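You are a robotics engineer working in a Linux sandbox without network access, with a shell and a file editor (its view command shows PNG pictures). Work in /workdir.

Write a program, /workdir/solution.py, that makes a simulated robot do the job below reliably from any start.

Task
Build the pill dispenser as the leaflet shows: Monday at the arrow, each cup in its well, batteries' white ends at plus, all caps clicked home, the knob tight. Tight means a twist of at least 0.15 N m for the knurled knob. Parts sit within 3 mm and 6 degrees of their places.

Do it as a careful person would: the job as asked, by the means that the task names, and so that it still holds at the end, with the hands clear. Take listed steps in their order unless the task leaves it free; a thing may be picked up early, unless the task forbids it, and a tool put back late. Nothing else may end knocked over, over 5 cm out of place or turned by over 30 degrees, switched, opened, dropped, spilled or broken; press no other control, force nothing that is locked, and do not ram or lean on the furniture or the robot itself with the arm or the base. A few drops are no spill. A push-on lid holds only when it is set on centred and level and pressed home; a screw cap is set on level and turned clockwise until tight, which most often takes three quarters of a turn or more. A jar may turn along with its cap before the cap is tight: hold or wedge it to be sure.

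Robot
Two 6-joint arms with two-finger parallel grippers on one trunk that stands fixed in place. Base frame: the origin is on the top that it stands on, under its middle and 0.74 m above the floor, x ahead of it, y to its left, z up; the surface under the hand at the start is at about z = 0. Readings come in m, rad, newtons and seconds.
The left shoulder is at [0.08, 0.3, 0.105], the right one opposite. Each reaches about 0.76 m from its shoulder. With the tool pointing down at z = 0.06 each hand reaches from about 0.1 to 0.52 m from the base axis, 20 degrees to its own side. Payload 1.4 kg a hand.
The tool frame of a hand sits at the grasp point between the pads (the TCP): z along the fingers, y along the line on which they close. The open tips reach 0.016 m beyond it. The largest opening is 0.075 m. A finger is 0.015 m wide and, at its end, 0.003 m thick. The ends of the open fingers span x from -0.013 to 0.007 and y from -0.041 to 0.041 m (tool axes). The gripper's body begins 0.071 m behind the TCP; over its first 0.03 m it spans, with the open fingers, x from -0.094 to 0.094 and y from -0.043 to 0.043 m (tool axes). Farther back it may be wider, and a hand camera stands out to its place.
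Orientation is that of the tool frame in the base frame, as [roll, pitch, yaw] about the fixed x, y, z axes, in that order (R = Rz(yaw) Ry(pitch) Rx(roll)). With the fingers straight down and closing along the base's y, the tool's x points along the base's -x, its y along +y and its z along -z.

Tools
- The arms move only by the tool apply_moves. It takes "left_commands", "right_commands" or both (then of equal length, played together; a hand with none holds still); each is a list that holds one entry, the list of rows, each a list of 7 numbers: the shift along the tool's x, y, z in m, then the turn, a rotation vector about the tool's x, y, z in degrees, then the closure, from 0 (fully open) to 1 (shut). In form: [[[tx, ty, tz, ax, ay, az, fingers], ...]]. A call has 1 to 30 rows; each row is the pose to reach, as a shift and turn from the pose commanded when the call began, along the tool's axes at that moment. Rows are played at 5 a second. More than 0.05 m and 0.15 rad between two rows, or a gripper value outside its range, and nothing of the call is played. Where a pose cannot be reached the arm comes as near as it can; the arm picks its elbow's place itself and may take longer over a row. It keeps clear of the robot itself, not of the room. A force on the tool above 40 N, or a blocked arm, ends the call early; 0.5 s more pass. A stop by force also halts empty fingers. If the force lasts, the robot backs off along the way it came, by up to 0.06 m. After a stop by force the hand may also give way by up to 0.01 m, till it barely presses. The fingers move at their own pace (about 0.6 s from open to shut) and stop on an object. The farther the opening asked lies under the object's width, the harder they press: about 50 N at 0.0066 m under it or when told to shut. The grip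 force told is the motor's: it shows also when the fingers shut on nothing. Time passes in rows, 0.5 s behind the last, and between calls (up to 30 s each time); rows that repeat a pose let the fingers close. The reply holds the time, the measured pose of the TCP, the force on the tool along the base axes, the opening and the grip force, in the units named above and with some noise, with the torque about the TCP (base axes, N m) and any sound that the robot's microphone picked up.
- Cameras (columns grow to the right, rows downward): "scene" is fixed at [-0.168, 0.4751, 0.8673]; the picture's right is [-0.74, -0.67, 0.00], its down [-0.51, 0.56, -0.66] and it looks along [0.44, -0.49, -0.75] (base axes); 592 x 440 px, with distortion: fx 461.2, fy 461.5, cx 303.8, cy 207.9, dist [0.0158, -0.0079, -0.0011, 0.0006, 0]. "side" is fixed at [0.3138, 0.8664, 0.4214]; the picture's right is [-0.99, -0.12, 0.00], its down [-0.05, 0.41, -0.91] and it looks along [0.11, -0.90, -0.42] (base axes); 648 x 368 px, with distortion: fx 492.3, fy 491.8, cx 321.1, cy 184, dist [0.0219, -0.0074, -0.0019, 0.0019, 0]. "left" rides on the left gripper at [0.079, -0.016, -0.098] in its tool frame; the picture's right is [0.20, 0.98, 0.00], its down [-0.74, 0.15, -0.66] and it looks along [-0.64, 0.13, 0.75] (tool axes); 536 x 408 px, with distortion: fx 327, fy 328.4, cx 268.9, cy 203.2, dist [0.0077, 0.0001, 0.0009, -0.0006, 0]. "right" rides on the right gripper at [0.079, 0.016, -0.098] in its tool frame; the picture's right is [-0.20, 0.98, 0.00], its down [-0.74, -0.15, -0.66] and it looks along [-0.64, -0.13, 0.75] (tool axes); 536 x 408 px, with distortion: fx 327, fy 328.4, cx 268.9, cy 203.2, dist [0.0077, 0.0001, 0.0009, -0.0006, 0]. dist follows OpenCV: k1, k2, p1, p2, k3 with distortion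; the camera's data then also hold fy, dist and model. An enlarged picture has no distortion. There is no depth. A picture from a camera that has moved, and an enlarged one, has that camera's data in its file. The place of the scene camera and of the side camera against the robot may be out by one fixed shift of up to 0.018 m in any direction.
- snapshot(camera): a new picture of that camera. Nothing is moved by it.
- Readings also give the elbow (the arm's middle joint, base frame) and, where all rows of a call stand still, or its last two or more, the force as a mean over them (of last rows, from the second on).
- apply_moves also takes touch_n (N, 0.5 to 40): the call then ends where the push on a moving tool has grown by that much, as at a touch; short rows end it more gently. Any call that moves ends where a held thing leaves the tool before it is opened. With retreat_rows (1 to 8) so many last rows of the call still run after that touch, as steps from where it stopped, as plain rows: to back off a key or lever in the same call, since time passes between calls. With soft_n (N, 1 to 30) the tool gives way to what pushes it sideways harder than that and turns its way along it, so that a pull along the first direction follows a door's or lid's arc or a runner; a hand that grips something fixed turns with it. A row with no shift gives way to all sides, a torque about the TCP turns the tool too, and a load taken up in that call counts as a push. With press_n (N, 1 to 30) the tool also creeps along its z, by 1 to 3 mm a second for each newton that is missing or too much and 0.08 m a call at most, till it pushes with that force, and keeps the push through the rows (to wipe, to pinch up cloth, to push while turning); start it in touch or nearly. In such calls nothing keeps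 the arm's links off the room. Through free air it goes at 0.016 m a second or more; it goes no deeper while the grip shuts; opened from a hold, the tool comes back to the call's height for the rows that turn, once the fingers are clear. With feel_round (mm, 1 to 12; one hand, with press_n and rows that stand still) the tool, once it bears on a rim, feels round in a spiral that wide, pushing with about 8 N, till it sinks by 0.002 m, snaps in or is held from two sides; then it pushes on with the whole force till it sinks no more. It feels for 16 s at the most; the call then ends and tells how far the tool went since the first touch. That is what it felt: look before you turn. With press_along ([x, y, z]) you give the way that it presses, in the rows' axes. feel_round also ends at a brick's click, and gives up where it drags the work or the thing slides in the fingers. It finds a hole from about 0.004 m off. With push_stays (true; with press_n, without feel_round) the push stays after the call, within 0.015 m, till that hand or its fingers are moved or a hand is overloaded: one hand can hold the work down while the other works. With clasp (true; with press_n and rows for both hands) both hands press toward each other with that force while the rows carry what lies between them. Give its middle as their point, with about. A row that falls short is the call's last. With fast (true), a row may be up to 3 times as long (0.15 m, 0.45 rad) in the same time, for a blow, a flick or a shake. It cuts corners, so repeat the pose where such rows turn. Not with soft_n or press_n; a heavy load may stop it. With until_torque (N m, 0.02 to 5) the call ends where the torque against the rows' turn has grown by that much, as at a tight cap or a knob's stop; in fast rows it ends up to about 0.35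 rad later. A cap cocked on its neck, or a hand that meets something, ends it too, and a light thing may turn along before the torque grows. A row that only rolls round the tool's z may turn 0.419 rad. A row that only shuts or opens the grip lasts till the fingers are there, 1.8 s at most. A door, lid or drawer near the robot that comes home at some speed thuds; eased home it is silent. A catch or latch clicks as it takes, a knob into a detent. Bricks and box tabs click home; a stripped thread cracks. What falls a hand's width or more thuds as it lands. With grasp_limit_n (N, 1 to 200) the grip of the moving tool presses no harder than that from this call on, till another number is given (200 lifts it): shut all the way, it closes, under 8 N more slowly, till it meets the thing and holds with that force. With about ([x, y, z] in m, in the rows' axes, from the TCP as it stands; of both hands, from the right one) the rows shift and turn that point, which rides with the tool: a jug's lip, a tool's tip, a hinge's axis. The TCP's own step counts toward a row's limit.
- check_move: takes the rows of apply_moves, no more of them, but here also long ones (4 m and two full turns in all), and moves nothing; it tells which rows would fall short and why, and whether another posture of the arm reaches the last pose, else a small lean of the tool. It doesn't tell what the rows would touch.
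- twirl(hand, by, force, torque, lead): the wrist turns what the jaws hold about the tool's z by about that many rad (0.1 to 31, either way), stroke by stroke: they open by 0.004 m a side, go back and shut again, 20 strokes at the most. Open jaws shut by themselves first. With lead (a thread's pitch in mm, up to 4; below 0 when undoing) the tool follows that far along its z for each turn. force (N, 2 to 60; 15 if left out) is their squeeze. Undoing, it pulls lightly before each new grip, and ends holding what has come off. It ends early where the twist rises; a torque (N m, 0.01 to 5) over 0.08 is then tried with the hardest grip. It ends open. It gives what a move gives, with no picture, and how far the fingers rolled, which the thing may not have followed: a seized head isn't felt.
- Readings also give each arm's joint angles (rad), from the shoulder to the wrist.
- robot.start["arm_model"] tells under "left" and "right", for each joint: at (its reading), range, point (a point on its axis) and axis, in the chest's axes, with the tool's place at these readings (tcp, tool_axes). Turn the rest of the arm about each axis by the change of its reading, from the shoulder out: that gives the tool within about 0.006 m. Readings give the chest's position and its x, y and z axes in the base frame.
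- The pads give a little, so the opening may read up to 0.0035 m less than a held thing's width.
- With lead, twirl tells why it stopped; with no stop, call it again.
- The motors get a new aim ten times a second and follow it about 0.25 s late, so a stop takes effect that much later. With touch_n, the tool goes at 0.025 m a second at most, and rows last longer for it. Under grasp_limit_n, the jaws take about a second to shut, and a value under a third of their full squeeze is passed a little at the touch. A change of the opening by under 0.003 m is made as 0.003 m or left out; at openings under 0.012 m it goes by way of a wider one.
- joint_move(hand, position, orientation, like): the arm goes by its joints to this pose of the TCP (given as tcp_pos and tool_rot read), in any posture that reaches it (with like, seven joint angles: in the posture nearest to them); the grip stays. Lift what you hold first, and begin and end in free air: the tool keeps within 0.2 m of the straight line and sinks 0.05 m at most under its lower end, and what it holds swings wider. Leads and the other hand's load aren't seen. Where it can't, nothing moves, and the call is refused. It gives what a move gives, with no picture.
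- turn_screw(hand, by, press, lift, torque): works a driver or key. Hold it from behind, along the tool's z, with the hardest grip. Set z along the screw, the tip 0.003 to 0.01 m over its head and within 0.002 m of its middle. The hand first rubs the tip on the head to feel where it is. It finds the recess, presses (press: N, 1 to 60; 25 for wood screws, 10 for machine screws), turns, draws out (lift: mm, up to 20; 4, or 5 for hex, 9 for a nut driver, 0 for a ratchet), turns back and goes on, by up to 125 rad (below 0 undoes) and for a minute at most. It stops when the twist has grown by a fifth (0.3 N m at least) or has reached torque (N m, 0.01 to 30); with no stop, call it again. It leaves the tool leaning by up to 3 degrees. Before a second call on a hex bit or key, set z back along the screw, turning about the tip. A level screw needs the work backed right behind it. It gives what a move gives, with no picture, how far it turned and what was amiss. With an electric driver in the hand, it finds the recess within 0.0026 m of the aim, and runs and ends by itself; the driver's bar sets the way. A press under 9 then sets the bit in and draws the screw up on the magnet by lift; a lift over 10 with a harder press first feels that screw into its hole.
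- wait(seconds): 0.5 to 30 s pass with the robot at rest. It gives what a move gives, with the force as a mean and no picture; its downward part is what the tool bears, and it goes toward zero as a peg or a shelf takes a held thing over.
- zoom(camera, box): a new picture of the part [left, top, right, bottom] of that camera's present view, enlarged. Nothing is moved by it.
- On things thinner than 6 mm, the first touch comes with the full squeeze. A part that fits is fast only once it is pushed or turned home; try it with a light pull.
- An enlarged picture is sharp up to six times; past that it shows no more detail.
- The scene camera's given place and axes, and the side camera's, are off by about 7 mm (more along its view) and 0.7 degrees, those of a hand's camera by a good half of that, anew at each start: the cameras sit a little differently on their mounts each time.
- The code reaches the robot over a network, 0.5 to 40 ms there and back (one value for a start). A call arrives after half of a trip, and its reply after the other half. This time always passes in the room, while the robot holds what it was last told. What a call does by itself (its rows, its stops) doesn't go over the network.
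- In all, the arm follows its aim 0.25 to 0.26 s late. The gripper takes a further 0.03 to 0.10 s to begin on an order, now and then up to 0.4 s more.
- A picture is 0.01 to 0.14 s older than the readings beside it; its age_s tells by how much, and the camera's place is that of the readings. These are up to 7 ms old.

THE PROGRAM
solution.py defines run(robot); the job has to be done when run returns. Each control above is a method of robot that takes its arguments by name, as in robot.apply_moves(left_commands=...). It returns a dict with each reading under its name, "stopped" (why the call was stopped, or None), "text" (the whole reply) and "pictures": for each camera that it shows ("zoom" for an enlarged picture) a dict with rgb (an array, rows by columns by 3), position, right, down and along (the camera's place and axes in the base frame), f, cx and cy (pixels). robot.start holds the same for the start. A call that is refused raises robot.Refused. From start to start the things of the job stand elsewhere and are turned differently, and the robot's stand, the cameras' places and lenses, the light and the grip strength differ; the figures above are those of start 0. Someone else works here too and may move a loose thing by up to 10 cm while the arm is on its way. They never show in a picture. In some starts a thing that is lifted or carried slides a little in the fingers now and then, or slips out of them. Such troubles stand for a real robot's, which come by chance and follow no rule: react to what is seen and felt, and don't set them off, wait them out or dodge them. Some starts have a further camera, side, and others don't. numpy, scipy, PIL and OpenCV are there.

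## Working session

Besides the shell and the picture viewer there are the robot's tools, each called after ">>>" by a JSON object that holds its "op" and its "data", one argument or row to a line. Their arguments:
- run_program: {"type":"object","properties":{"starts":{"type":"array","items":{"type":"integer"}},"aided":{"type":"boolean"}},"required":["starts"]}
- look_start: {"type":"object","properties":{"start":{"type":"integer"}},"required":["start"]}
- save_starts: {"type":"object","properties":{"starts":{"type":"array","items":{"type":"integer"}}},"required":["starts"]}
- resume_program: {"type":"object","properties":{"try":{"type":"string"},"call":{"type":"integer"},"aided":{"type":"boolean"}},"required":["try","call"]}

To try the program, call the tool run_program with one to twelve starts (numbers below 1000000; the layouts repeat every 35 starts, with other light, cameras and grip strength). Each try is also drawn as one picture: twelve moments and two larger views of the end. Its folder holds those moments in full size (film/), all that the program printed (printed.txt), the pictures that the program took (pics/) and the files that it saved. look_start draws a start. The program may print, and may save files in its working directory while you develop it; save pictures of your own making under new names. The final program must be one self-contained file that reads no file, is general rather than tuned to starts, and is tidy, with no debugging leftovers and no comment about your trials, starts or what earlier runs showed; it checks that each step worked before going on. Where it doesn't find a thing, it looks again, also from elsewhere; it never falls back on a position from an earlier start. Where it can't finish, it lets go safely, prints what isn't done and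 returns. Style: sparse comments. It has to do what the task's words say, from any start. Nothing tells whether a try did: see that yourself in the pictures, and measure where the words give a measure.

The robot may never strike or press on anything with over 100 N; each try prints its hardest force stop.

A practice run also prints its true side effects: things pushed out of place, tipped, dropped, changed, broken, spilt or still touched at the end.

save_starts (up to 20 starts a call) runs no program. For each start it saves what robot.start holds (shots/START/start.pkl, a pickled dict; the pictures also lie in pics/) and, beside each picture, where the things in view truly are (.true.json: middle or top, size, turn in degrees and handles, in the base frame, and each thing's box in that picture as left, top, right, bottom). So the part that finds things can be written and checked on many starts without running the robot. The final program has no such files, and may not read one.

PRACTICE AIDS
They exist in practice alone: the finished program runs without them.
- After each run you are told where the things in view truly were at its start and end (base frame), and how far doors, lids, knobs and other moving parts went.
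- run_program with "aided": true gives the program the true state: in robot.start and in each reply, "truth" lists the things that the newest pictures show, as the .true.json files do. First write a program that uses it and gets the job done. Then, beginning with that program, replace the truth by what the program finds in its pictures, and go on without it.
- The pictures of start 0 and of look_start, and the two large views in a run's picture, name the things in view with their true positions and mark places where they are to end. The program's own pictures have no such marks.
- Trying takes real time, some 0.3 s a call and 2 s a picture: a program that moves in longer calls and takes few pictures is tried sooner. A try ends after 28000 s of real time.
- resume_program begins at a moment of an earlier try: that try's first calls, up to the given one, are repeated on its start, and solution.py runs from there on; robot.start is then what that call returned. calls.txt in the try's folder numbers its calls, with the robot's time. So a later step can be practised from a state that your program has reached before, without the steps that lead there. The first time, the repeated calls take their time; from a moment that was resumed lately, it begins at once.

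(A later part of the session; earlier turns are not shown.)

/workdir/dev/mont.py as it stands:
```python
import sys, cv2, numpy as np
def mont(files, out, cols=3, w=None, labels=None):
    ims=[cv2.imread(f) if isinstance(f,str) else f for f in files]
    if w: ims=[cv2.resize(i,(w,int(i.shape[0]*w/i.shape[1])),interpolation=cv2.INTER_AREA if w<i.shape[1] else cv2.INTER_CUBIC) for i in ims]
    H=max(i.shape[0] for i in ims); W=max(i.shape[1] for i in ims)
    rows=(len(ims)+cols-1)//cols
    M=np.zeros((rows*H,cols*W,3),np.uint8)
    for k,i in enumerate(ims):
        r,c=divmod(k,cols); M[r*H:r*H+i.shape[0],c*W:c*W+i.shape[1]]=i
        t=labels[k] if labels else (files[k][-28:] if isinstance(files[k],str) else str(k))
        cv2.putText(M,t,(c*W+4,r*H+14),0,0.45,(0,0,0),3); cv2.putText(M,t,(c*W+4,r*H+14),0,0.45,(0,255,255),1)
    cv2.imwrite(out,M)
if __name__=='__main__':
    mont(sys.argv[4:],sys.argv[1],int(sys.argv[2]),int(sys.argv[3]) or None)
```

>>> {"op": "run_program", "data": {
  "starts": [24],
  "aided": true
}}

```text
start 24: the program ran to its end; ended at 0 s after 7 calls; force stops 0; side effects: none; picture: runs/003_start24/film.png
truly, at the start (base frame, m): dispenser base middle [0.36, -0.18, 0.05], turned -90.0 degrees; monday dose cup middle [0.278, -0.426, 0.016], turned 95.0 degrees; tuesday dose cup middle [0.143, -0.417, 0.016], turned -151.0 degrees; wednesday dose cup middle [0.341, -0.437, 0.016], turned 107.0 degrees; thursday dose cup middle [0.334, -0.367, 0.016], turned -72.0 degrees; friday dose cup middle [0.243, -0.37, 0.016], turned -1.0 degrees; saturday dose cup middle [0.332, -0.525, 0.016], turned -103.0 degrees; sunday dose cup middle [0.387, -0.314, 0.016], turned 7.0 degrees; cup wheel middle [0.415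, 0.045, 0.015], turned -50.0 degrees; dispenser cover middle [0.503, -0.544, 0.029], turned -12.0 degrees; cover washer middle [0.456, -0.347, 0.013], turned -62.0 degrees; dispenser battery middle [0.236, 0.09, 0.007], turned -86.0 degrees; dispenser battery middle [0.087, 0.054, 0.007], turned -41.0 degrees; battery hatch middle [0.088, -0.158, 0.011], turned -19.0 degrees; alarm lens middle [0.162, -0.009, 0.012], turned 93.0 degrees; window lid middle [0.273, 0.289, 0.012], turned 116.0 degrees
truly, at the end (base frame, m): dispenser base middle [0.36, -0.18, 0.05], turned -90.0 degrees; monday dose cup middle [0.278, -0.426, 0.016], turned 95.0 degrees; tuesday dose cup middle [0.143, -0.417, 0.016], turned -151.0 degrees; wednesday dose cup middle [0.341, -0.437, 0.016], turned 107.0 degrees; thursday dose cup middle [0.334, -0.367, 0.016], turned -72.0 degrees; friday dose cup middle [0.243, -0.37, 0.016], turned -1.0 degrees; saturday dose cup middle [0.332, -0.525, 0.016], turned -103.0 degrees; sunday dose cup middle [0.387, -0.314, 0.016], turned 7.0 degrees; cup wheel middle [0.415, 0.045, 0.015], turned -50.0 degrees; dispenser cover middle [0.503, -0.544, 0.029], turned -12.0 degrees; cover washer middle [0.456, -0.347, 0.013], turned -62.0 degrees; dispenser battery middle [0.236, 0.09, 0.007], turned -86.0 degrees; dispenser battery middle [0.087, 0.054, 0.007], turned -41.0 degrees; battery hatch middle [0.088, -0.158, 0.011], turned -19.0 degrees; alarm lens middle [0.162, -0.009, 0.012], turned 93.0 degrees; window lid middle [0.273, 0.289, 0.012], turned 116.0 degrees
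t has an f, cx and cy of its own', 'truth', 'pictures'])
4.94 times; it has an f, cx and cy of its own
{'position': array([-0.144 ,  0.4525,  0.9592]), 'right': array([-0.7985, -0.602 ,  0.    ]), 'down': array([-0.4555,  0.6041, -0.6539]), 'along': array([ 0.3936, -0.5221, -0.7566]), 'f': 2409.6, 'cx': 660.1, 'cy': 827.1, 'age_s': 0.044, 'rgb': (444, 592, 3)} dict_keys(['stopped', 'text', '4.94 times; it has an f, cx and cy of its own', 'truth', 'pictures'])
5.56 times; it has an f, cx and cy of its own
{'position': array([-0.144 ,  0.4525,  0.9592]), 'right': array([-0.7985, -0.602 ,  0.    ]), 'down': array([-0.4555,  0.6041, -0.6539]), 'along': array([ 0.3936, -0.5221, -0.7566]), 'f': 2711.8, 'cx': 1122.2, 'cy': 542.8, 'age_s': 0.027, 'rgb': (444, 592, 3)} dict_keys(['stopped', 'text', '5.56 times; it has an f, cx and cy of its own', 'truth', 'pictures'])
4.94 times; it has an f, cx and cy of its own
{'position': array([-0.144 ,  0.4525,  0.9592]), 'right': array([-0.7985, -0.602 ,  0.    ]), 'down': array([-0.4555,  0.6041, -0.6539]), 'along': array([ 0.3936, -0.5221, -0.7566]), 'f': 2407.9, 'cx': 660.0, 'cy': 531.7, 'age_s': 0.044, 'rgb': (444, 592, 3)} dict_keys(['stopped', 'text', '4.94 times; it has an f, cx and cy of its own', 'truth', 'pictures'])
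4.94 times; it has an f, cx and cy of its own
{'position': array([-0.144 ,  0.4525,  0.9592]), 'right': array([-0.7985, -0.602 ,  0.    ]), 'down': array([-0.4555,  0.6041, -0.6539]), 'along': array([ 0.3936, -0.5221, -0.7566]), 'f': 2407.9, 'cx': 857.4, 'cy': 285.4, 'age_s': 0.037, 'rgb': (444, 592, 3)} dict_keys(['stopped', 'text', '4.94 times; it has an f, cx and cy of its own', 'truth', 'pictures'])
2.23 times; it has an f, cx and cy of its own
{'position': array([-0.144 ,  0.4525,  0.9592]), 'right': array([-0.7985, -0.602 ,  0.    ]), 'down': array([-0.4555,  0.6041, -0.6539]), 'along': array([ 0.3936, -0.5221, -0.7566]), 'f': 1085.9, 'cx': 532.2, 'cy': 372.5, 'age_s': 0.021, 'rgb': (444, 592, 3)} dict_keys(['stopped', 'text', '2.23 times; it has an f, cx and cy of its own', 'truth', 'pictures'])
4.68 times; it has an f, cx and cy of its own
{'position': array([-0.144 ,  0.4525,  0.9592]), 'right': array([-0.7985, -0.602 ,  0.    ]), 'down': array([-0.4555,  0.6041, -0.6539]), 'along': array([ 0.3936, -0.5221, -0.7566]), 'f': 2281.1, 'cx': 325.4, 'cy': 223.7, 'age_s': 0.037, 'rgb': (444, 592, 3)} dict_keys(['stopped', 'text', '4.68 times; it has an f, cx and cy of its own', 'truth', 'pictures'])
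```

```bash
cd /workdir; ls -R runs | head -40; cat runs/003_start24/calls.txt; python3 dev/mont.py v/m1.png 3 0 runs/003_start24/pics/*zoom*.png
```

```text
runs:
003_start24

runs/003_start24:
calls.txt
film
film.png
pics
printed.txt
solution.py

runs/003_start24/film:
00_0s.png
01_0s.png
02_0s.png
03_0s.png
04_0s.png
05_0s.png
06_0s.png
07_0s.png
08_0s.png
09_0s.png
10_0s.png
11_0s.png

runs/003_start24/pics:
000_left.json
000_left.png
000_right.json
000_right.png
000_scene.json
000_scene.png
000_side.json
000_side.png
001_zoom.json
001_zoom.png
002_zoom.json
002_zoom.png
003_zoom.json
003_zoom.png
1 0.1 s zoom
2 0.1 s zoom
3 0.2 s zoom
4 0.2 s zoom
5 0.3 s zoom
6 0.3 s zoom
7 0.4 s zoom
```

View /workdir/v/m1.png

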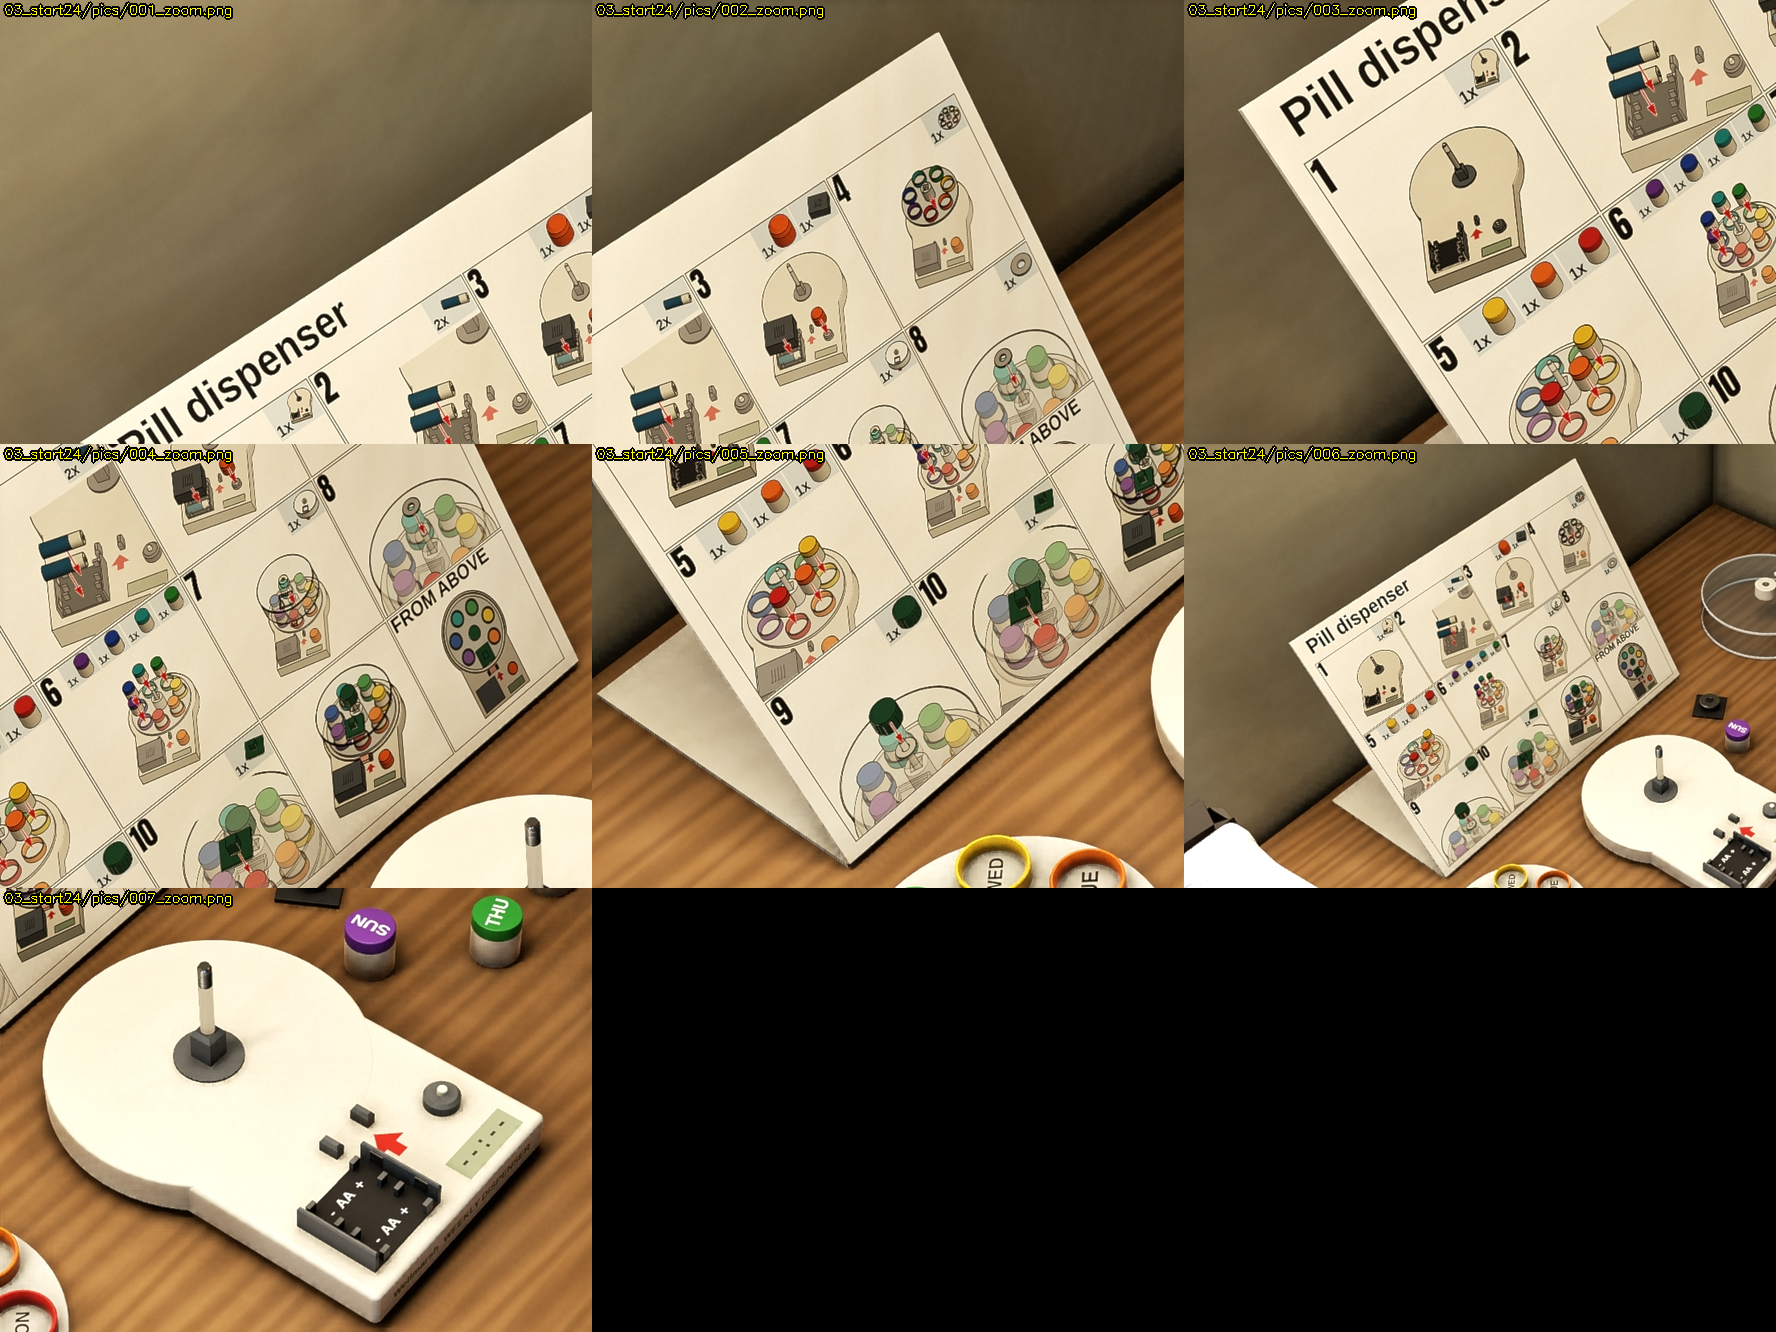

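View /workdir/runs/003_start24/film.png

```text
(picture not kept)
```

```bash
cd /workdir; cat > solution.py <<'E'
import numpy as np, cv2, time, os, pickle
from scipy.spatial.transform import Rotation as Rot
def pose(r,h):
    T=np.eye(4); T[:3,:3]=Rot.from_euler('xyz',r[h+'_tool_rot']).as_matrix(); T[:3,3]=r[h+'_tcp_pos']; return T
def mk(p,yaw=0,tilt=0):
    T=np.eye(4); T[:3,:3]=(Rot.from_euler('z',yaw,degrees=True)*Rot.from_euler('y',-tilt,degrees=True)).as_matrix()@np.diag([-1,1,-1.]); T[:3,3]=p; return T
class A:
    def __init__(s,robot):
        s.robot=robot; s.r=robot.start; s.cmd={h:pose(s.r,h) for h in('left','right')}; s.log=[]
    def go(s,h,T,g=0,n=None,**kw):
        D=np.linalg.inv(s.cmd[h])@T; rv=Rot.from_matrix(D[:3,:3]).as_rotvec(); t=D[:3,3]
        n=n or int(max(np.linalg.norm(t)/0.03,np.linalg.norm(rv)/0.1))+1
        rows=[[*(t*k/n),*np.degrees(rv*k/n),g] for k in range(1,n+1)]
        t0=time.time()
        s.r=s.robot.apply_moves(**{h+'_commands':[rows]},**kw); s.cmd[h]=T.copy()
        E=pose(s.r,h); 
        print('go',h,n,'real %.2f'%(time.time()-t0),'t',s.r['t'],'err mm',np.round((E[:3,3]-T[:3,3])*1000,1),'deg',np.round(np.degrees(Rot.from_matrix(E[:3,:3]@T[:3,:3].T).as_rotvec()),2),s.r['stopped'],list(s.r.get('pictures',{})),s.r[h+'_force'],s.r[h+'_joint angles'])
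        s.log.append({k:v for k,v in s.r.items() if k!='pictures'})
    def zoom(s,c,box):
        t0=time.time(); r=s.robot.zoom(camera=c,box=box); print('zoom real %.2f'%(time.time()-t0)); return r
def run(robot):
    print(os.getcwd(), os.cpu_count())
    a=A(robot)
    a.go('right',mk([0.25,-0.55,0.2],-50)); print(a.r['text'])
    a.go('right',mk([0.33,-0.35,0.2],-10))
    a.go('right',mk([0.33,-0.18,0.16],0))
    t0=time.time();r=robot.snapshot(camera='right');print('snap',time.time()-t0,r['text'],r.keys())
    a.zoom('right',[134,0,402,204])
    a.go('right',mk([0.30,-0.15,0.10],0))
    robot.snapshot(camera='right')
    a.zoom('right',[134,0,402,204])
    a.zoom('scene',[230,90,390,210])
    a.zoom('side',[230,70,460,200])
    T=a.cmd['right'].copy()
    for d in ([1,0,0],)*8+([-1,0,0],)*8+([0,1,0],)*8+([0,-1,0],)*8+([0,0,1],)*8+([0,0,-1],)*8:
        T=T.copy(); T[:3,3]+=np.array(d)*0.001; a.go('right',T)
    print(robot.wait(seconds=1)['text'])
    pickle.dump(a.log,open('log.pkl','wb'))
E
```

```text
(no output)
```

>>> {"op": "run_program", "data": {
  "starts": [24]
}}

```text
start 24: the program ran to its end; ended at 45 s after 59 calls; force stops 0; side effects: none; picture: runs/004_start24/film.png
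truly, at the start (base frame, m): dispenser base middle [0.36, -0.18, 0.05], turned -90.0 degrees; monday dose cup middle [0.278, -0.426, 0.016], turned 95.0 degrees; tuesday dose cup middle [0.143, -0.417, 0.016], turned -151.0 degrees; wednesday dose cup middle [0.341, -0.437, 0.016], turned 107.0 degrees; thursday dose cup middle [0.334, -0.367, 0.016], turned -72.0 degrees; friday dose cup middle [0.243, -0.37, 0.016], turned -1.0 degrees; saturday dose cup middle [0.332, -0.525, 0.016], turned -103.0 degrees; sunday dose cup middle [0.387, -0.314, 0.016], turned 7.0 degrees; cup wheel middle [0.415, 0.045, 0.015], turned -50.0 degrees; dispenser cover middle [0.503, -0.544, 0.029], turned -12.0 degrees; cover washer middle [0.456, -0.347, 0.013], turned -62.0 degrees; dispenser battery middle [0.236, 0.09, 0.007], turned -86.0 degrees; dispenser battery middle [0.087, 0.054, 0.007], turned -41.0 degrees; battery hatch middle [0.088, -0.158, 0.011], turned -19.0 degrees; alarm lens middle [0.162, -0.009, 0.012], turned 93.0 degrees; window lid middle [0.273, 0.289, 0.012], turned 116.0 degrees
truly, at the end (base frame, m): dispenser base middle [0.36, -0.18, 0.05], turned -90.0 degrees; monday dose cup middle [0.278, -0.426, 0.016], turned 95.0 degrees; tuesday dose cup middle [0.143, -0.417, 0.016], turned -151.0 degrees; wednesday dose cup middle [0.341, -0.437, 0.016], turned 107.0 degrees; thursday dose cup middle [0.334, -0.367, 0.016], turned -72.0 degrees; friday dose cup middle [0.243, -0.37, 0.016], turned -1.0 degrees; saturday dose cup middle [0.332, -0.525, 0.016], turned -103.0 degrees; sunday dose cup middle [0.387, -0.314, 0.016], turned 7.0 degrees; cup wheel middle [0.415, 0.045, 0.015], turned -50.0 degrees; dispenser cover middle [0.503, -0.544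, 0.029], turned -12.0 degrees; cover washer middle [0.456, -0.347, 0.013], turned -62.0 degrees; dispenser battery middle [0.236, 0.09, 0.007], turned -86.0 degrees; dispenser battery middle [0.087, 0.054, 0.007], turned -41.0 degrees; battery hatch middle [0.088, -0.158, 0.011], turned -19.0 degrees; alarm lens middle [0.162, -0.009, 0.012], turned 93.0 degrees; window lid middle [0.273, 0.289, 0.012], turned 116.0 degrees
.574, 0.511]
go right 1 real 0.58 t 35.5 err mm [-183.6  -45.4  -42.8] deg [-0.59  0.41 22.21] None [] [0.3, -0.7, -1.8] [0.899, -0.433, 0.0, 2.41, 1.176, 1.574, 0.511]
go right 1 real 0.66 t 36.2 err mm [-183.   -45.1  -43. ] deg [-0.59  0.41 22.09] None [] [0.0, -0.8, -1.3] [0.897, -0.433, 0.0, 2.407, 1.178, 1.574, 0.511]
go right 1 real 0.66 t 37.0 err mm [-182.9  -45.1  -42.4] deg [-0.56  0.3  22.09] None [] [-0.4, -0.9, -1.7] [0.895, -0.433, 0.0, 2.4, 1.185, 1.574, 0.51]
go right 1 real 1.30 t 37.7 err mm [-182.6  -44.9  -41.5] deg [-0.45  0.32 21.98] None [] [-1.8, -0.8, -0.4] [0.895, -0.433, 0.0, 2.4, 1.183, 1.574, 0.51]
go right 1 real 0.58 t 38.5 err mm [-182.7  -44.9  -40.5] deg [-0.45  0.32 22.09] None [] [-0.3, 0.8, 0.3] [0.895, -0.433, 0.0, 2.4, 1.183, 1.574, 0.511]
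go right 1 real 0.66 t 39.2 err mm [-182.6  -44.7  -39.6] deg [-0.43  0.21 22.09] None [] [-0.2, 1.3, 1.4] [0.895, -0.433, 0.0, 2.4, 1.182, 1.574, 0.511]
go right 1 real 0.58 t 40.0 err mm [-182.3  -45.   -39.4] deg [-0.43  0.21 22.21] None [] [0.8, 1.3, -0.3] [0.895, -0.433, 0.0, 2.403, 1.18, 1.574, 0.508]
go right 1 real 0.50 t 40.7 err mm [-182.4  -45.   -38.4] deg [-0.43  0.21 22.21] None [] [0.2, 1.4, 1.1] [0.895, -0.433, 0.0, 2.403, 1.18, 1.574, 0.508]
go right 1 real 0.61 t 41.5 err mm [-182.2  -44.9  -39.3] deg [-0.43  0.21 22.21] None [] [1.2, 1.1, 1.1] [0.894, -0.433, 0.0, 2.41, 1.171, 1.574, 0.508]
go right 1 real 0.61 t 42.2 err mm [-182.1  -45.2  -39.8] deg [-0.35  0.11 22.09] None [] [0.9, 1.0, 0.7] [0.892, -0.433, 0.0, 2.416, 1.164, 1.574, 0.506]
go right 1 real 1.51 t 43.0 err mm [-182.   -44.3  -38.9] deg [-0.34  0.05 22.26] None [] [-0.4, 0.5, 0.8] [0.895, -0.433, 0.0, 2.416, 1.161, 1.574, 0.508]
t: 44.5
left_tcp_pos: [0.3948, 0.2961, 0.1178]
left_tool_rot: [-3.136, -0.026, -3.141]
left_force: [0.7, 0.1, 0.5]
left_mean force: [-0.25, -0.16, -0.1]
left_torque: [-0.01, -0.01, -0.02]
left_finger_gap: 0.0749
left_gripper_force: 0.1
left_joint angles: [0.009, 0.443, 0.0, 1.316, 1.408, 1.566, 0.009]
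left_elbow: [0.1931, 0.2991, 0.3439]
right_tcp_pos: [0.118, -0.1944, 0.0611]
right_tool_rot: [-3.136, -0.002, -2.753]
right_force: [-0.6, 0.1, 0.4]
right_mean force: [0.56, 0.53, 1.24]
right_torque: [0.03, 0.07, -0.01]
right_finger_gap: 0.0749
right_gripper_force: 0.0
right_joint angles: [0.895, -0.433, 0.0, 2.416, 1.161, 1.574, 0.506]
right_elbow: [0.0029, -0.3709, 0.3448]
chest position: [0.0001, -0.0, 0.105]
chest axes: [[1.0, 0.0, 0.0], [0.0, 1.0, 0.0], [0.0, 0.0, 1.0]]
```

```bash
cd /workdir; d=$(ls -d runs/* | tail -1); cat $d/printed.txt | cut -c1-260; ls $d $d/pics | head -40
```

```text
/workdir/runs/004_start24 2
go right 9 real 1.52 t 1.8 err mm [-28.  -34.7 -41.1] deg [-0.23  0.04 22.52] None [] [1.6, -0.1, -0.2] [-0.988, 0.377, 0.0, 1.237, 1.524, 1.573, -0.508]
t: 1.8
left_tcp_pos: [0.3948, 0.296, 0.1178]
left_tool_rot: [-3.136, -0.026, -3.141]
left_force: [-0.2, 0.1, -0.1]
left_torque: [0.0, -0.02, 0.01]
left_finger_gap: 0.0749
left_gripper_force: 0.1
left_joint angles: [0.009, 0.443, 0.0, 1.316, 1.408, 1.566, 0.009]
left_elbow: [0.1931, 0.2991, 0.3439]
right_tcp_pos: [0.222, -0.5847, 0.1589]
right_tool_rot: [-3.138, 0.002, 2.662]
right_force: [1.6, -0.1, -0.2]
right_torque: [0.01, -0.02, 0.03]
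right_finger_gap: 0.0749
right_gripper_force: 0.0
right_joint angles: [-0.988, 0.377, 0.0, 1.237, 1.524, 1.573, -0.508]
right_elbow: [0.1251, -0.3979, 0.3498]
right hand out of reach, approached as far as the arm can: row 6 (row 6: joint 4 at its end (1 is at the shoulder); short by 0.015 m and 0.105 rad)
right joints allow a turn about the tool's z of: [2.618, -1.571]
chest position: [0.0001, -0.0, 0.105]
chest axes: [[1.0, 0.0, 0.0], [0.0, 1.0, 0.0], [0.0, 0.0, 1.0]]
go right 8 real 1.84 t 3.9 err mm [-106.5  -20.1  -37.7] deg [-0.37 -0.41 22.12] None [] [1.0, -1.4, 2.8] [-0.284, -0.215, 0.0, 1.868, 1.48, 1.574, -0.494]
go right 6 real 1.38 t 5.7 err mm [-174.5  -28.8  -37. ] deg [-0.13 -0.44 22.32] None [] [0.6, -1.3, 1.4] [0.675, -0.386, 0.0, 2.142, 1.381, 1.576, 0.286]
snap 1.713062047958374 taken dict_keys(['stopped', 'text', 'taken', 'pictures'])
zoom real 0.65
go right 3 real 1.37 t 6.9 err mm [-182.5  -44.7  -38.6] deg [-0.36  0.16 22.32] None [] [2.0, 1.8, 1.2] [0.895, -0.431, 0.0, 2.414, 1.164, 1.573, 0.506]
zoom real 0.60
zoom real 1.02
zoom real 1.07
go right 1 real 0.62 t 7.8 err mm [-183.7  -44.8  -38.9] deg [-0.37  0.22 22.21] None [] [0.2, -0.7, 0.6] [0.894, -0.431, 0.0, 2.417, 1.162, 1.573, 0.506]
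go right 1 real 0.68 t 8.6 err mm [-183.4  -44.3  -39.4] deg [-0.23  0.07 22.32] None [] [0.1, -0.8, -1.2] [0.892, -0.429, 0.0, 2.417, 1.157, 1.573, 0.503]
go right 1 real 0.61 t 9.3 err mm [-183.9  -44.4  -40.1] deg [-0.43  0.21 22.09] None [] [-1.3, 0.1, -0.2] [0.887, -0.422, 0.0, 2.417, 1.155, 1.573, 0.501]
go right 1 real 0.67 t 10.1 err mm [-185.   -44.5  -40.5] deg [-0.6   0.47 22.09] None [] [-2.0, -0.7, -1.5] [0.888, -0.417, 0.0, 2.416, 1.155, 1.574, 0.501]
go right 1 real 0.69 t 10.8 err mm [-185.4  -44.4  -41. ] deg [-0.6   0.47 22.09] None [] [-2.9, -0.7, -0.9] [0.887, -0.414, 0.0, 2.416, 1.154, 1.574, 0.501]
go right 1 real 1.49 t 11.6 err mm [-185.2  -44.4  -41.4] deg [-0.73  0.56 22.1 ] None [] [-3.0, -1.8, -2.2] [0.88, -0.408, 0.0, 2.416, 1.15, 1.574, 0.494]
go right 1 real 0.71 t 12.3 err mm [-185.4  -43.8  -41.6] deg [-0.73  0.56 22.1 ] None [] [-2.7, -1.0, -1.2] [0.878, -0.405, 0.0, 2.412, 1.148, 1.574, 0.494]
go right 1 real 0.65 t 13.1 err mm [-185.6  -44.6  -41.8] deg [-0.75  0.68 22.1 ] None [] [-2.6, -1.3, -1.3] [0.871, -0.401, 0.0, 2.412, 1.147, 1.574, 0.485]
go right 1 real 0.68 t 13.8 err mm [-184.8  -44.6  -41.8] deg [-0.75  0.68 22.1 ] None [] [-0.6, -1.2, -1.3] [0.873, -0.401, 0.0, 2.412, 1.148, 1.574, 0.487]
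go right 1 real 0.68 t 14.6 err mm [-184.   -44.3  -41.6] deg [-0.75  0.67 22.21] None [] [0.2, -0.4, -2.3] [0.876, -0.403, 0.0, 2.412, 1.148, 1.574, 0.487]
go right 1 real 0.70 t 15.3 err mm [-182.7  -44.3  -41.3] deg [-0.61  0.53 22.21] None [] [1.8, 0.2, -1.4] [0.874, -0.405, 0.0, 2.412, 1.148, 1.574, 0.487]
go right 1 real 0.64 t 16.1 err mm [-182.1  -43.8  -41.1] deg [-0.47  0.44 22.21] None [] [1.0, -0.2, 0.3] [0.878, -0.408, 0.0, 2.412, 1.148, 1.574, 0.49]
go right 1 real 1.53 t 16.8 err mm [-181.6  -43.1  -40.7] deg [-0.29  0.12 22.21] None [] [1.1, 1.8, 0.8] [0.883, -0.414, 0.0, 2.412, 1.148, 1.574, 0.494]
go right 1 real 0.64 t 17.6 err mm [-180.7  -43.1  -40.3] deg [-0.23  0.07 22.21] None [] [1.5, 1.5, 0.3] [0.883, -0.417, 0.0, 2.412, 1.148, 1.574, 0.494]
go right 1 real 0.66 t 18.3 err mm [-180.4  -42.6  -39.8] deg [-0.2  -0.04 22.21] None [] [1.2, 1.3, -0.5] [0.89, -0.421, 0.0, 2.414, 1.15, 1.574, 0.503]
go right 1 real 0.72 t 19.1 err mm [-180.2  -42.5  -39.7] deg [-0.05 -0.24 22.21] None [] [1.8, 0.4, 0.7] [0.892, -0.424, 0.0, 2.416, 1.15, 1.574, 0.504]
go right 1 real 0.63 t 19.8 err mm [-181.2  -42.6  -39.9] deg [-0.05 -0.24 22.26] None [] [1.1, 0.7, -0.5] [0.901, -0.424, 0.0, 2.416, 1.15, 1.574, 0.511]
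go right 1 real 0.65 t 20.6 err mm [-181.8  -44.2  -39.5] deg [-0.2  -0.04 22.32] None [] [1.1, -1.1, -0.2] [0.902, -0.424, 0.0, 2.416, 1.154, 1.574, 0.513]
go right 1 real 0.66 t 21.3 err mm [-182.5  -44.5  -39.9] deg [-0.2  -0.04 22.32] None [] [0.5, -0.9, -0.2] [0.909, -0.424, 0.0, 2.416, 1.152, 1.574, 0.518]
go right 1 real 1.30 t 22.1 err mm [-183.9  -44.2  -39.7] deg [-0.15 -0.03 22.32] None [] [-0.2, -1.6, 0.7] [0.92, -0.424, 0.0, 2.416, 1.152, 1.574, 0.532]
go right 1 real 0.59 t 22.8 err mm [-184.3  -44.8  -40.1] deg [-0.23  0.07 22.21] None [] [-0.5, -1.3, -0.2] [0.925, -0.422, 0.0, 2.416, 1.152, 1.574, 0.536]
go right 1 real 0.65 t 23.5 err mm [-184.4  -45.9  -40.2] deg [-0.23  0.07 22.21] None [] [0.5, 0.4, 0.0] [0.925, -0.422, 0.0, 2.416, 1.152, 1.574, 0.536]
go right 1 real 0.67 t 24.3 err mm [-185.3  -46.6  -40.3] deg [-0.37  0.22 22.32] None [] [0.9, -2.1, -1.2] [0.93, -0.417, 0.0, 2.416, 1.152, 1.574, 0.541]
go right 1 real 0.66 t 25.0 err mm [-186.   -46.9  -41. ] deg [-0.59  0.41 22.21] None [] [-0.3, 0.9, -0.3] [0.935, -0.414, 0.0, 2.416, 1.152, 1.574, 0.546]
go right 1 real 0.59 t 25.8 err mm [-185.7  -46.   -41. ] deg [-0.59  0.41 22.09] None [] [-0.1, -0.4, -0.4] [0.932, -0.414, 0.0, 2.416, 1.152, 1.574, 0.546]
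go right 1 real 0.61 t 26.5 err mm [-185.1  -45.6  -40.8] deg [-0.51  0.31 22.21] None [] [0.2, 1.8, 0.7] [0.929, -0.415, 0.0, 2.416, 1.152, 1.574, 0.541]
go right 1 real 1.41 t 27.3 err mm [-184.6  -44.8  -40.8] deg [-0.51  0.31 22.09] None [] [-1.0, 1.6, 0.5] [0.925, -0.415, 0.0, 2.416, 1.152, 1.574, 0.539]
go right 1 real 0.62 t 28.0 err mm [-183.4  -44.7  -40.2] deg [-0.36  0.16 21.98] None [] [0.6, 1.1, 0.7] [0.916, -0.421, 0.0, 2.416, 1.152, 1.574, 0.531]
go right 1 real 0.68 t 28.8 err mm [-183.   -44.3  -40. ] deg [-0.23  0.07 22.09] None [] [-0.2, 1.1, -0.3] [0.911, -0.424, 0.0, 2.416, 1.152, 1.574, 0.525]
go right 1 real 0.67 t 29.5 err mm [-183.   -43.3  -40. ] deg [-0.23  0.07 22.09] None [] [-0.5, 0.9, 1.3] [0.911, -0.424, 0.0, 2.416, 1.152, 1.574, 0.525]
go right 1 real 0.61 t 30.3 err mm [-181.9  -43.1  -39.9] deg [-0.2  -0.04 22.09] None [] [0.3, 2.0, 0.3] [0.902, -0.422, 0.0, 2.416, 1.152, 1.574, 0.517]
go right 1 real 0.62 t 31.0 err mm [-181.6  -42.7  -39.9] deg [-0.18 -0.15 22.09] None [] [0.6, 2.4, 2.0] [0.899, -0.428, 0.0, 2.417, 1.152, 1.574, 0.513]
go right 1 real 0.71 t 31.8 err mm [-181.5  -43.8  -40.7] deg [-0.2  -0.04 22.09] None [] [-0.4, 0.7, 0.5] [0.894, -0.428, 0.0, 2.417, 1.155, 1.574, 0.508]
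go right 1 real 1.55 t 32.5 err mm [-182.9  -45.   -41. ] deg [-0.45  0.32 22.21] None [] [0.1, 0.1, -0.9] [0.897, -0.429, 0.0, 2.417, 1.164, 1.574, 0.51]
go right 1 real 0.67 t 33.2 err mm [-182.9  -45.   -42. ] deg [-0.45  0.32 22.21] None [] [0.9, -0.3, -0.5] [0.897, -0.429, 0.0, 2.417, 1.164, 1.574, 0.51]
go right 1 real 0.63 t 34.0 err mm [-183.5  -45.2  -42.4] deg [-0.59  0.41 22.21] None [] [0.2, -1.5, -1.4] [0.899, -0.429, 0.0, 2.414, 1.169, 1.574, 0.511]
go right 1 real 0.65 t 34.8 err mm [-183.8  -45.6  -42.8] deg [-0.61  0.53 22.21] None [] [-0.6, -0.3, -1.8] [0.897, -0.433, 0.0, 2.414, 1.173, 1.574, 0.511]
go right 1 real 0.58 t 35.5 err mm [-183.6  -45.4  -42.8] deg [-0.59  0.41 22.21] None [] [0.3, -0.7, -1.8] [0.899, -0.433, 0.0, 2.41, 1.176, 1.574, 0.511]
go right 1 real 0.66 t 36.2 err mm [-183.   -45.1  -43. ] deg [-0.59  0.41 22.09] None [] [0.0, -0.8, -1.3] [0.897, -0.433, 0.0, 2.407, 1.178, 1.574, 0.511]
go right 1 real 0.66 t 37.0 err mm [-182.9  -45.1  -42.4] deg [-0.56  0.3  22.09] None [] [-0.4, -0.9, -1.7] [0.895, -0.433, 0.0, 2.4, 1.185, 1.574, 0.51]
go right 1 real 1.30 t 37.7 err mm [-182.6  -44.9  -41.5] deg [-0.45  0.32 21.98] None [] [-1.8, -0.8, -0.4] [0.895, -0.433, 0.0, 2.4, 1.183, 1.574, 0.51]
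go right 1 real 0.58 t 38.5 err mm [-182.7  -44.9  -40.5] deg [-0.45  0.32 22.09] None [] [-0.3, 0.8, 0.3] [0.895, -0.433, 0.0, 2.4, 1.183, 1.574, 0.511]
go right 1 real 0.66 t 39.2 err mm [-182.6  -44.7  -39.6] deg [-0.43  0.21 22.09] None [] [-0.2, 1.3, 1.4] [0.895, -0.433, 0.0, 2.4, 1.182, 1.574, 0.511]
go right 1 real 0.58 t 40.0 err mm [-182.3  -45.   -39.4] deg [-0.43  0.21 22.21] None [] [0.8, 1.3, -0.3] [0.895, -0.433, 0.0, 2.403, 1.18, 1.574, 0.508]
go right 1 real 0.50 t 40.7 err mm [-182.4  -45.   -38.4] deg [-0.43  0.21 22.21] None [] [0.2, 1.4, 1.1] [0.895, -0.433, 0.0, 2.403, 1.18, 1.574, 0.508]
go right 1 real 0.61 t 41.5 err mm [-182.2  -44.9  -39.3] deg [-0.43  0.21 22.21] None [] [1.2, 1.1, 1.1] [0.894, -0.433, 0.0, 2.41, 1.171, 1.574, 0.508]
go right 1 real 0.61 t 42.2 err mm [-182.1  -45.2  -39.8] deg [-0.35  0.11 22.09] None [] [0.9, 1.0, 0.7] [0.892, -0.433, 0.0, 2.416, 1.164, 1.574, 0.506]
go right 1 real 1.51 t 43.0 err mm [-182.   -44.3  -38.9] deg [-0.34  0.05 22.26] None [] [-0.4, 0.5, 0.8] [0.895, -0.433, 0.0, 2.416, 1.161, 1.574, 0.508]
t: 44.5
left_tcp_pos: [0.3948, 0.2961, 0.1178]
left_tool_rot: [-3.136, -0.026, -3.141]
left_force: [0.7, 0.1, 0.5]
left_mean force: [-0.25, -0.16, -0.1]
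left_torque: [-0.01, -0.01, -0.02]
left_finger_gap: 0.0749
left_gripper_force: 0.1
left_joint angles: [0.009, 0.443, 0.0, 1.316, 1.408, 1.566, 0.009]
left_elbow: [0.1931, 0.2991, 0.3439]
right_tcp_pos: [0.118, -0.1944, 0.0611]
right_tool_rot: [-3.136, -0.002, -2.753]
right_force: [-0.6, 0.1, 0.4]
right_mean force: [0.56, 0.53, 1.24]
right_torque: [0.03, 0.07, -0.01]
right_finger_gap: 0.0749
right_gripper_force: 0.0
right_joint angles: [0.895, -0.433, 0.0, 2.416, 1.161, 1.574, 0.506]
right_elbow: [0.0029, -0.3709, 0.3448]
chest position: [0.0001, -0.0, 0.105]
chest axes: [[1.0, 0.0, 0.0], [0.0, 1.0, 0.0], [0.0, 0.0, 1.0]]
runs/004_start24:
calls.txt
film
film.png
log.pkl
pics
printed.txt
solution.py

runs/004_start24/pics:
000_left.json
000_left.png
000_right.json
000_right.png
000_scene.json
000_scene.png
000_side.json
000_side.png
005_right.json
005_right.png
006_zoom.json
006_zoom.png
008_right.json
008_right.png
009_zoom.json
009_zoom.png
010_zoom.json
010_zoom.png
011_zoom.json
011_zoom.png
```

```bash
cd /workdir; cat > dev/k0.py <<'E'
import pickle,numpy as np
from scipy.spatial.transform import Rotation as Rot
np.set_printoptions(precision=4,suppress=True,linewidth=200)
def fk(m,q):
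    T=np.eye(4)
    pts=[];ax=[]
    for a,p,w,qq in zip(m['at'],m['point'],m['axis'],q):
        w=np.array(w);p=np.array(p)
        if not w.any(): continue
        w=w/np.linalg.norm(w)
        pts.append(T[:3,:3]@p+T[:3,3]);ax.append(T[:3,:3]@w)
        E=np.eye(4);E[:3,:3]=Rot.from_rotvec(w*(qq-a)).as_matrix();E[:3,3]=p-E[:3,:3]@p
        T=T@E
    M=np.eye(4);M[:3,:3]=np.array(m['tool_axes']).T;M[:3,3]=m['tcp']
    return T@M,np.array(pts),np.array(ax)
for s in (0,24,15):
  d=pickle.load(open(f'shots/{s}/start.pkl','rb'))
  for h in('left','right'):
    m=d['arm_model'][h]
    T,p,a=fk(m,[0,0,0,np.pi/2,np.pi/2,np.pi/2,0]); print(s,h,T[:3].ravel()); print(np.c_[p,a]) if s==0 else 0
log=pickle.load(open('runs/004_start24/log.pkl','rb'))
d=pickle.load(open(f'shots/24/start.pkl','rb'))
for r in log[:5]:
    T,_,_=fk(d['arm_model']['right'],r['right_joint angles'])
    print((T[:3,3]+[0,0,.105]-r['right_tcp_pos'])*1000,np.degrees(Rot.from_matrix(T[:3,:3]@Rot.from_euler('xyz',r['right_tool_rot']).as_matrix().T).as_rotvec()))
print(log[0].keys())
for s in range(0,35,4):
  d=pickle.load(open(f'shots/{s}/start.pkl','rb'))
  for h in('left','right'):
    p=d['pictures'][h]; R=Rot.from_euler('xyz',d[h+'_tool_rot']).as_matrix()
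    print(s,h,R.T@(p['position']-d[h+'_tcp_pos']),R.T@p['along'],R.T@p['right'],p['f'],p['fy'],p['cx'],p['cy'],p['rgb'].shape,p['dist'])
E
python3 dev/k0.py
```

```text
0 left [-1.     -0.0002 -0.0001  0.281  -0.0002  1.     -0.      0.3     0.      0.     -1.      0.0837]
[[ 0.06    0.3    -0.0409  0.      0.     -1.    ]
 [ 0.08    0.3     0.     -0.0001  1.      0.    ]
 [ 0.08    0.2999  0.2641 -0.0001  1.     -0.    ]
 [ 0.325   0.3     0.324  -0.0001  1.     -0.    ]
 [ 0.3645  0.3     0.25    1.      0.      0.    ]
 [ 0.325   0.3     0.2148  0.0001  0.      1.    ]]
0 right [-1.      0.      0.0001  0.281   0.      1.     -0.     -0.3    -0.0001  0.     -1.      0.0838]
[[ 0.06   -0.3    -0.0409  0.      0.      1.    ]
 [ 0.08   -0.3     0.     -0.      1.      0.    ]
 [ 0.08   -0.2999  0.2641 -0.      1.     -0.    ]
 [ 0.325  -0.3     0.3241 -0.      1.     -0.    ]
 [ 0.3645 -0.3     0.25   -1.     -0.     -0.    ]
 [ 0.3249 -0.3     0.2147  0.0001 -0.     -1.    ]]
24 left [-1.     -0.0001  0.0001  0.281  -0.0001  1.      0.      0.3    -0.0001 -0.     -1.      0.0837]
24 right [-1.      0.      0.0002  0.281   0.0001  1.     -0.0001 -0.3    -0.0002 -0.0001 -1.      0.0838]
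15 left [-1.      0.     -0.      0.281   0.      1.     -0.      0.3     0.      0.0001 -1.      0.0837]
15 right [-1.      0.0001 -0.0002  0.281   0.0001  1.      0.0001 -0.3     0.0001 -0.     -1.      0.0837]
[-0.2266 -0.2992  0.6414] [-0.0172 -0.0031 -0.0262]
[-0.4545  0.215  -0.224 ] [-0.0358  0.041  -0.0938]
[-0.1861 -0.1    -0.1234] [-0.0267  0.0468 -0.0369]
[0.1994 0.2078 0.1173] [ 0.0683 -0.0048 -0.0371]
[ 0.2726 -0.039  -0.2883] [ 0.0453 -0.022   0.0201]
dict_keys(['stopped', 'text', 't', 'left_tcp_pos', 'left_tool_rot', 'left_force', 'left_torque', 'left_finger_gap', 'left_gripper_force', 'left_joint angles', 'left_elbow', 'right_tcp_pos', 'right_tool_rot', 'right_force', 'right_torque', 'right_finger_gap', 'right_gripper_force', 'right_joint angles', 'right_elbow', 'right hand out of reach, approached as far as the arm can', "right joints allow a turn about the tool's z of", 'chest position', 'chest axes'])
0 left [ 0.0787 -0.0164 -0.0986] [-0.6429  0.1338  0.7542] [0.2041 0.979  0.0003] 327.0 328.4 268.9 203.2 (408, 536, 3) [ 0.0077  0.0001  0.0009 -0.0006  0.    ]
0 right [ 0.0789  0.0161 -0.0976] [-0.6439 -0.1335  0.7534] [-0.2022  0.9793  0.0008] 327.0 328.4 268.9 203.2 (408, 536, 3) [ 0.0077  0.0001  0.0009 -0.0006  0.    ]
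4 left [ 0.0787 -0.0164 -0.0984] [-0.6423  0.1318  0.7551] [0.2022 0.9794 0.001 ] 327.0 328.4 268.9 203.2 (408, 536, 3) [ 0.0077  0.0001  0.0009 -0.0006  0.    ]
4 right [ 0.0787  0.0167 -0.0978] [-0.6417 -0.135   0.7549] [-0.2043  0.9789  0.0015] 327.0 328.4 268.9 203.2 (408, 536, 3) [ 0.0077  0.0001  0.0009 -0.0006  0.    ]
8 left [ 0.0788 -0.0161 -0.0982] [-0.6451  0.1323  0.7525] [0.2025 0.9794 0.0015] 327.0 328.4 268.9 203.2 (408, 536, 3) [ 0.0077  0.0001  0.0009 -0.0006  0.    ]
8 right [ 0.079   0.0159 -0.0977] [-0.6442 -0.1321  0.7534] [-0.2026  0.9794 -0.0015] 327.0 328.4 268.9 203.2 (408, 536, 3) [ 0.0077  0.0001  0.0009 -0.0006  0.    ]
12 left [ 0.0788 -0.0164 -0.0986] [-0.6439  0.1332  0.7534] [0.204  0.979  0.0012] 327.0 328.4 268.9 203.2 (408, 536, 3) [ 0.0077  0.0001  0.0009 -0.0006  0.    ]
12 right [ 0.0785  0.0165 -0.0979] [-0.6428 -0.1333  0.7544] [-0.201   0.9796  0.0017] 327.0 328.4 268.9 203.2 (408, 536, 3) [ 0.0077  0.0001  0.0009 -0.0006  0.    ]
16 left [ 0.0784 -0.0161 -0.0984] [-0.6428  0.1325  0.7545] [ 0.2009  0.9795 -0.0007] 327.0 328.4 268.9 203.2 (408, 536, 3) [ 0.0077  0.0001  0.0009 -0.0006  0.    ]
16 right [ 0.0785  0.0165 -0.0979] [-0.6425 -0.1345  0.7545] [-0.203   0.9791  0.0017] 327.0 328.4 268.9 203.2 (408, 536, 3) [ 0.0077  0.0001  0.0009 -0.0006  0.    ]
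20 left [ 0.0782 -0.0161 -0.0988] [-0.6425  0.1323  0.7549] [ 0.2012  0.9795 -0.0003] 327.0 328.4 268.9 203.2 (408, 536, 3) [ 0.0077  0.0001  0.0009 -0.0006  0.    ]
20 right [ 0.0785  0.0165 -0.0982] [-0.6422 -0.1357  0.7544] [-0.205   0.9788  0.0015] 327.0 328.4 268.9 203.2 (408, 536, 3) [ 0.0077  0.0001  0.0009 -0.0006  0.    ]
24 left [ 0.0787 -0.0164 -0.0984] [-0.6438  0.1332  0.7534] [ 0.2025  0.9793 -0.0002] 327.0 328.4 268.9 203.2 (408, 536, 3) [ 0.0077  0.0001  0.0009 -0.0006  0.    ]
24 right [ 0.0785  0.0165 -0.0977] [-0.6435 -0.1335  0.7537] [-0.2028  0.9792  0.0003] 327.0 328.4 268.9 203.2 (408, 536, 3) [ 0.0077  0.0001  0.0009 -0.0006  0.    ]
28 left [ 0.0788 -0.0163 -0.0984] [-0.6443  0.1327  0.7531] [0.2026 0.9792 0.0007] 327.0 328.4 268.9 203.2 (408, 536, 3) [ 0.0077  0.0001  0.0009 -0.0006  0.    ]
28 right [ 0.0788  0.0166 -0.0979] [-0.6448 -0.1347  0.7524] [-0.2037  0.979   0.0007] 327.0 328.4 268.9 203.2 (408, 536, 3) [ 0.0077  0.0001  0.0009 -0.0006  0.    ]
32 left [ 0.0787 -0.0162 -0.0987] [-0.6434  0.1332  0.7539] [ 0.2023  0.9793 -0.0004] 327.0 328.4 268.9 203.2 (408, 536, 3) [ 0.0077  0.0001  0.0009 -0.0006  0.    ]
32 right [ 0.0786  0.0163 -0.098 ] [-0.6441 -0.1325  0.7534] [-0.2033  0.9792 -0.0015] 327.0 328.4 268.9 203.2 (408, 536, 3) [ 0.0077  0.0001  0.0009 -0.0006  0.    ]
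```

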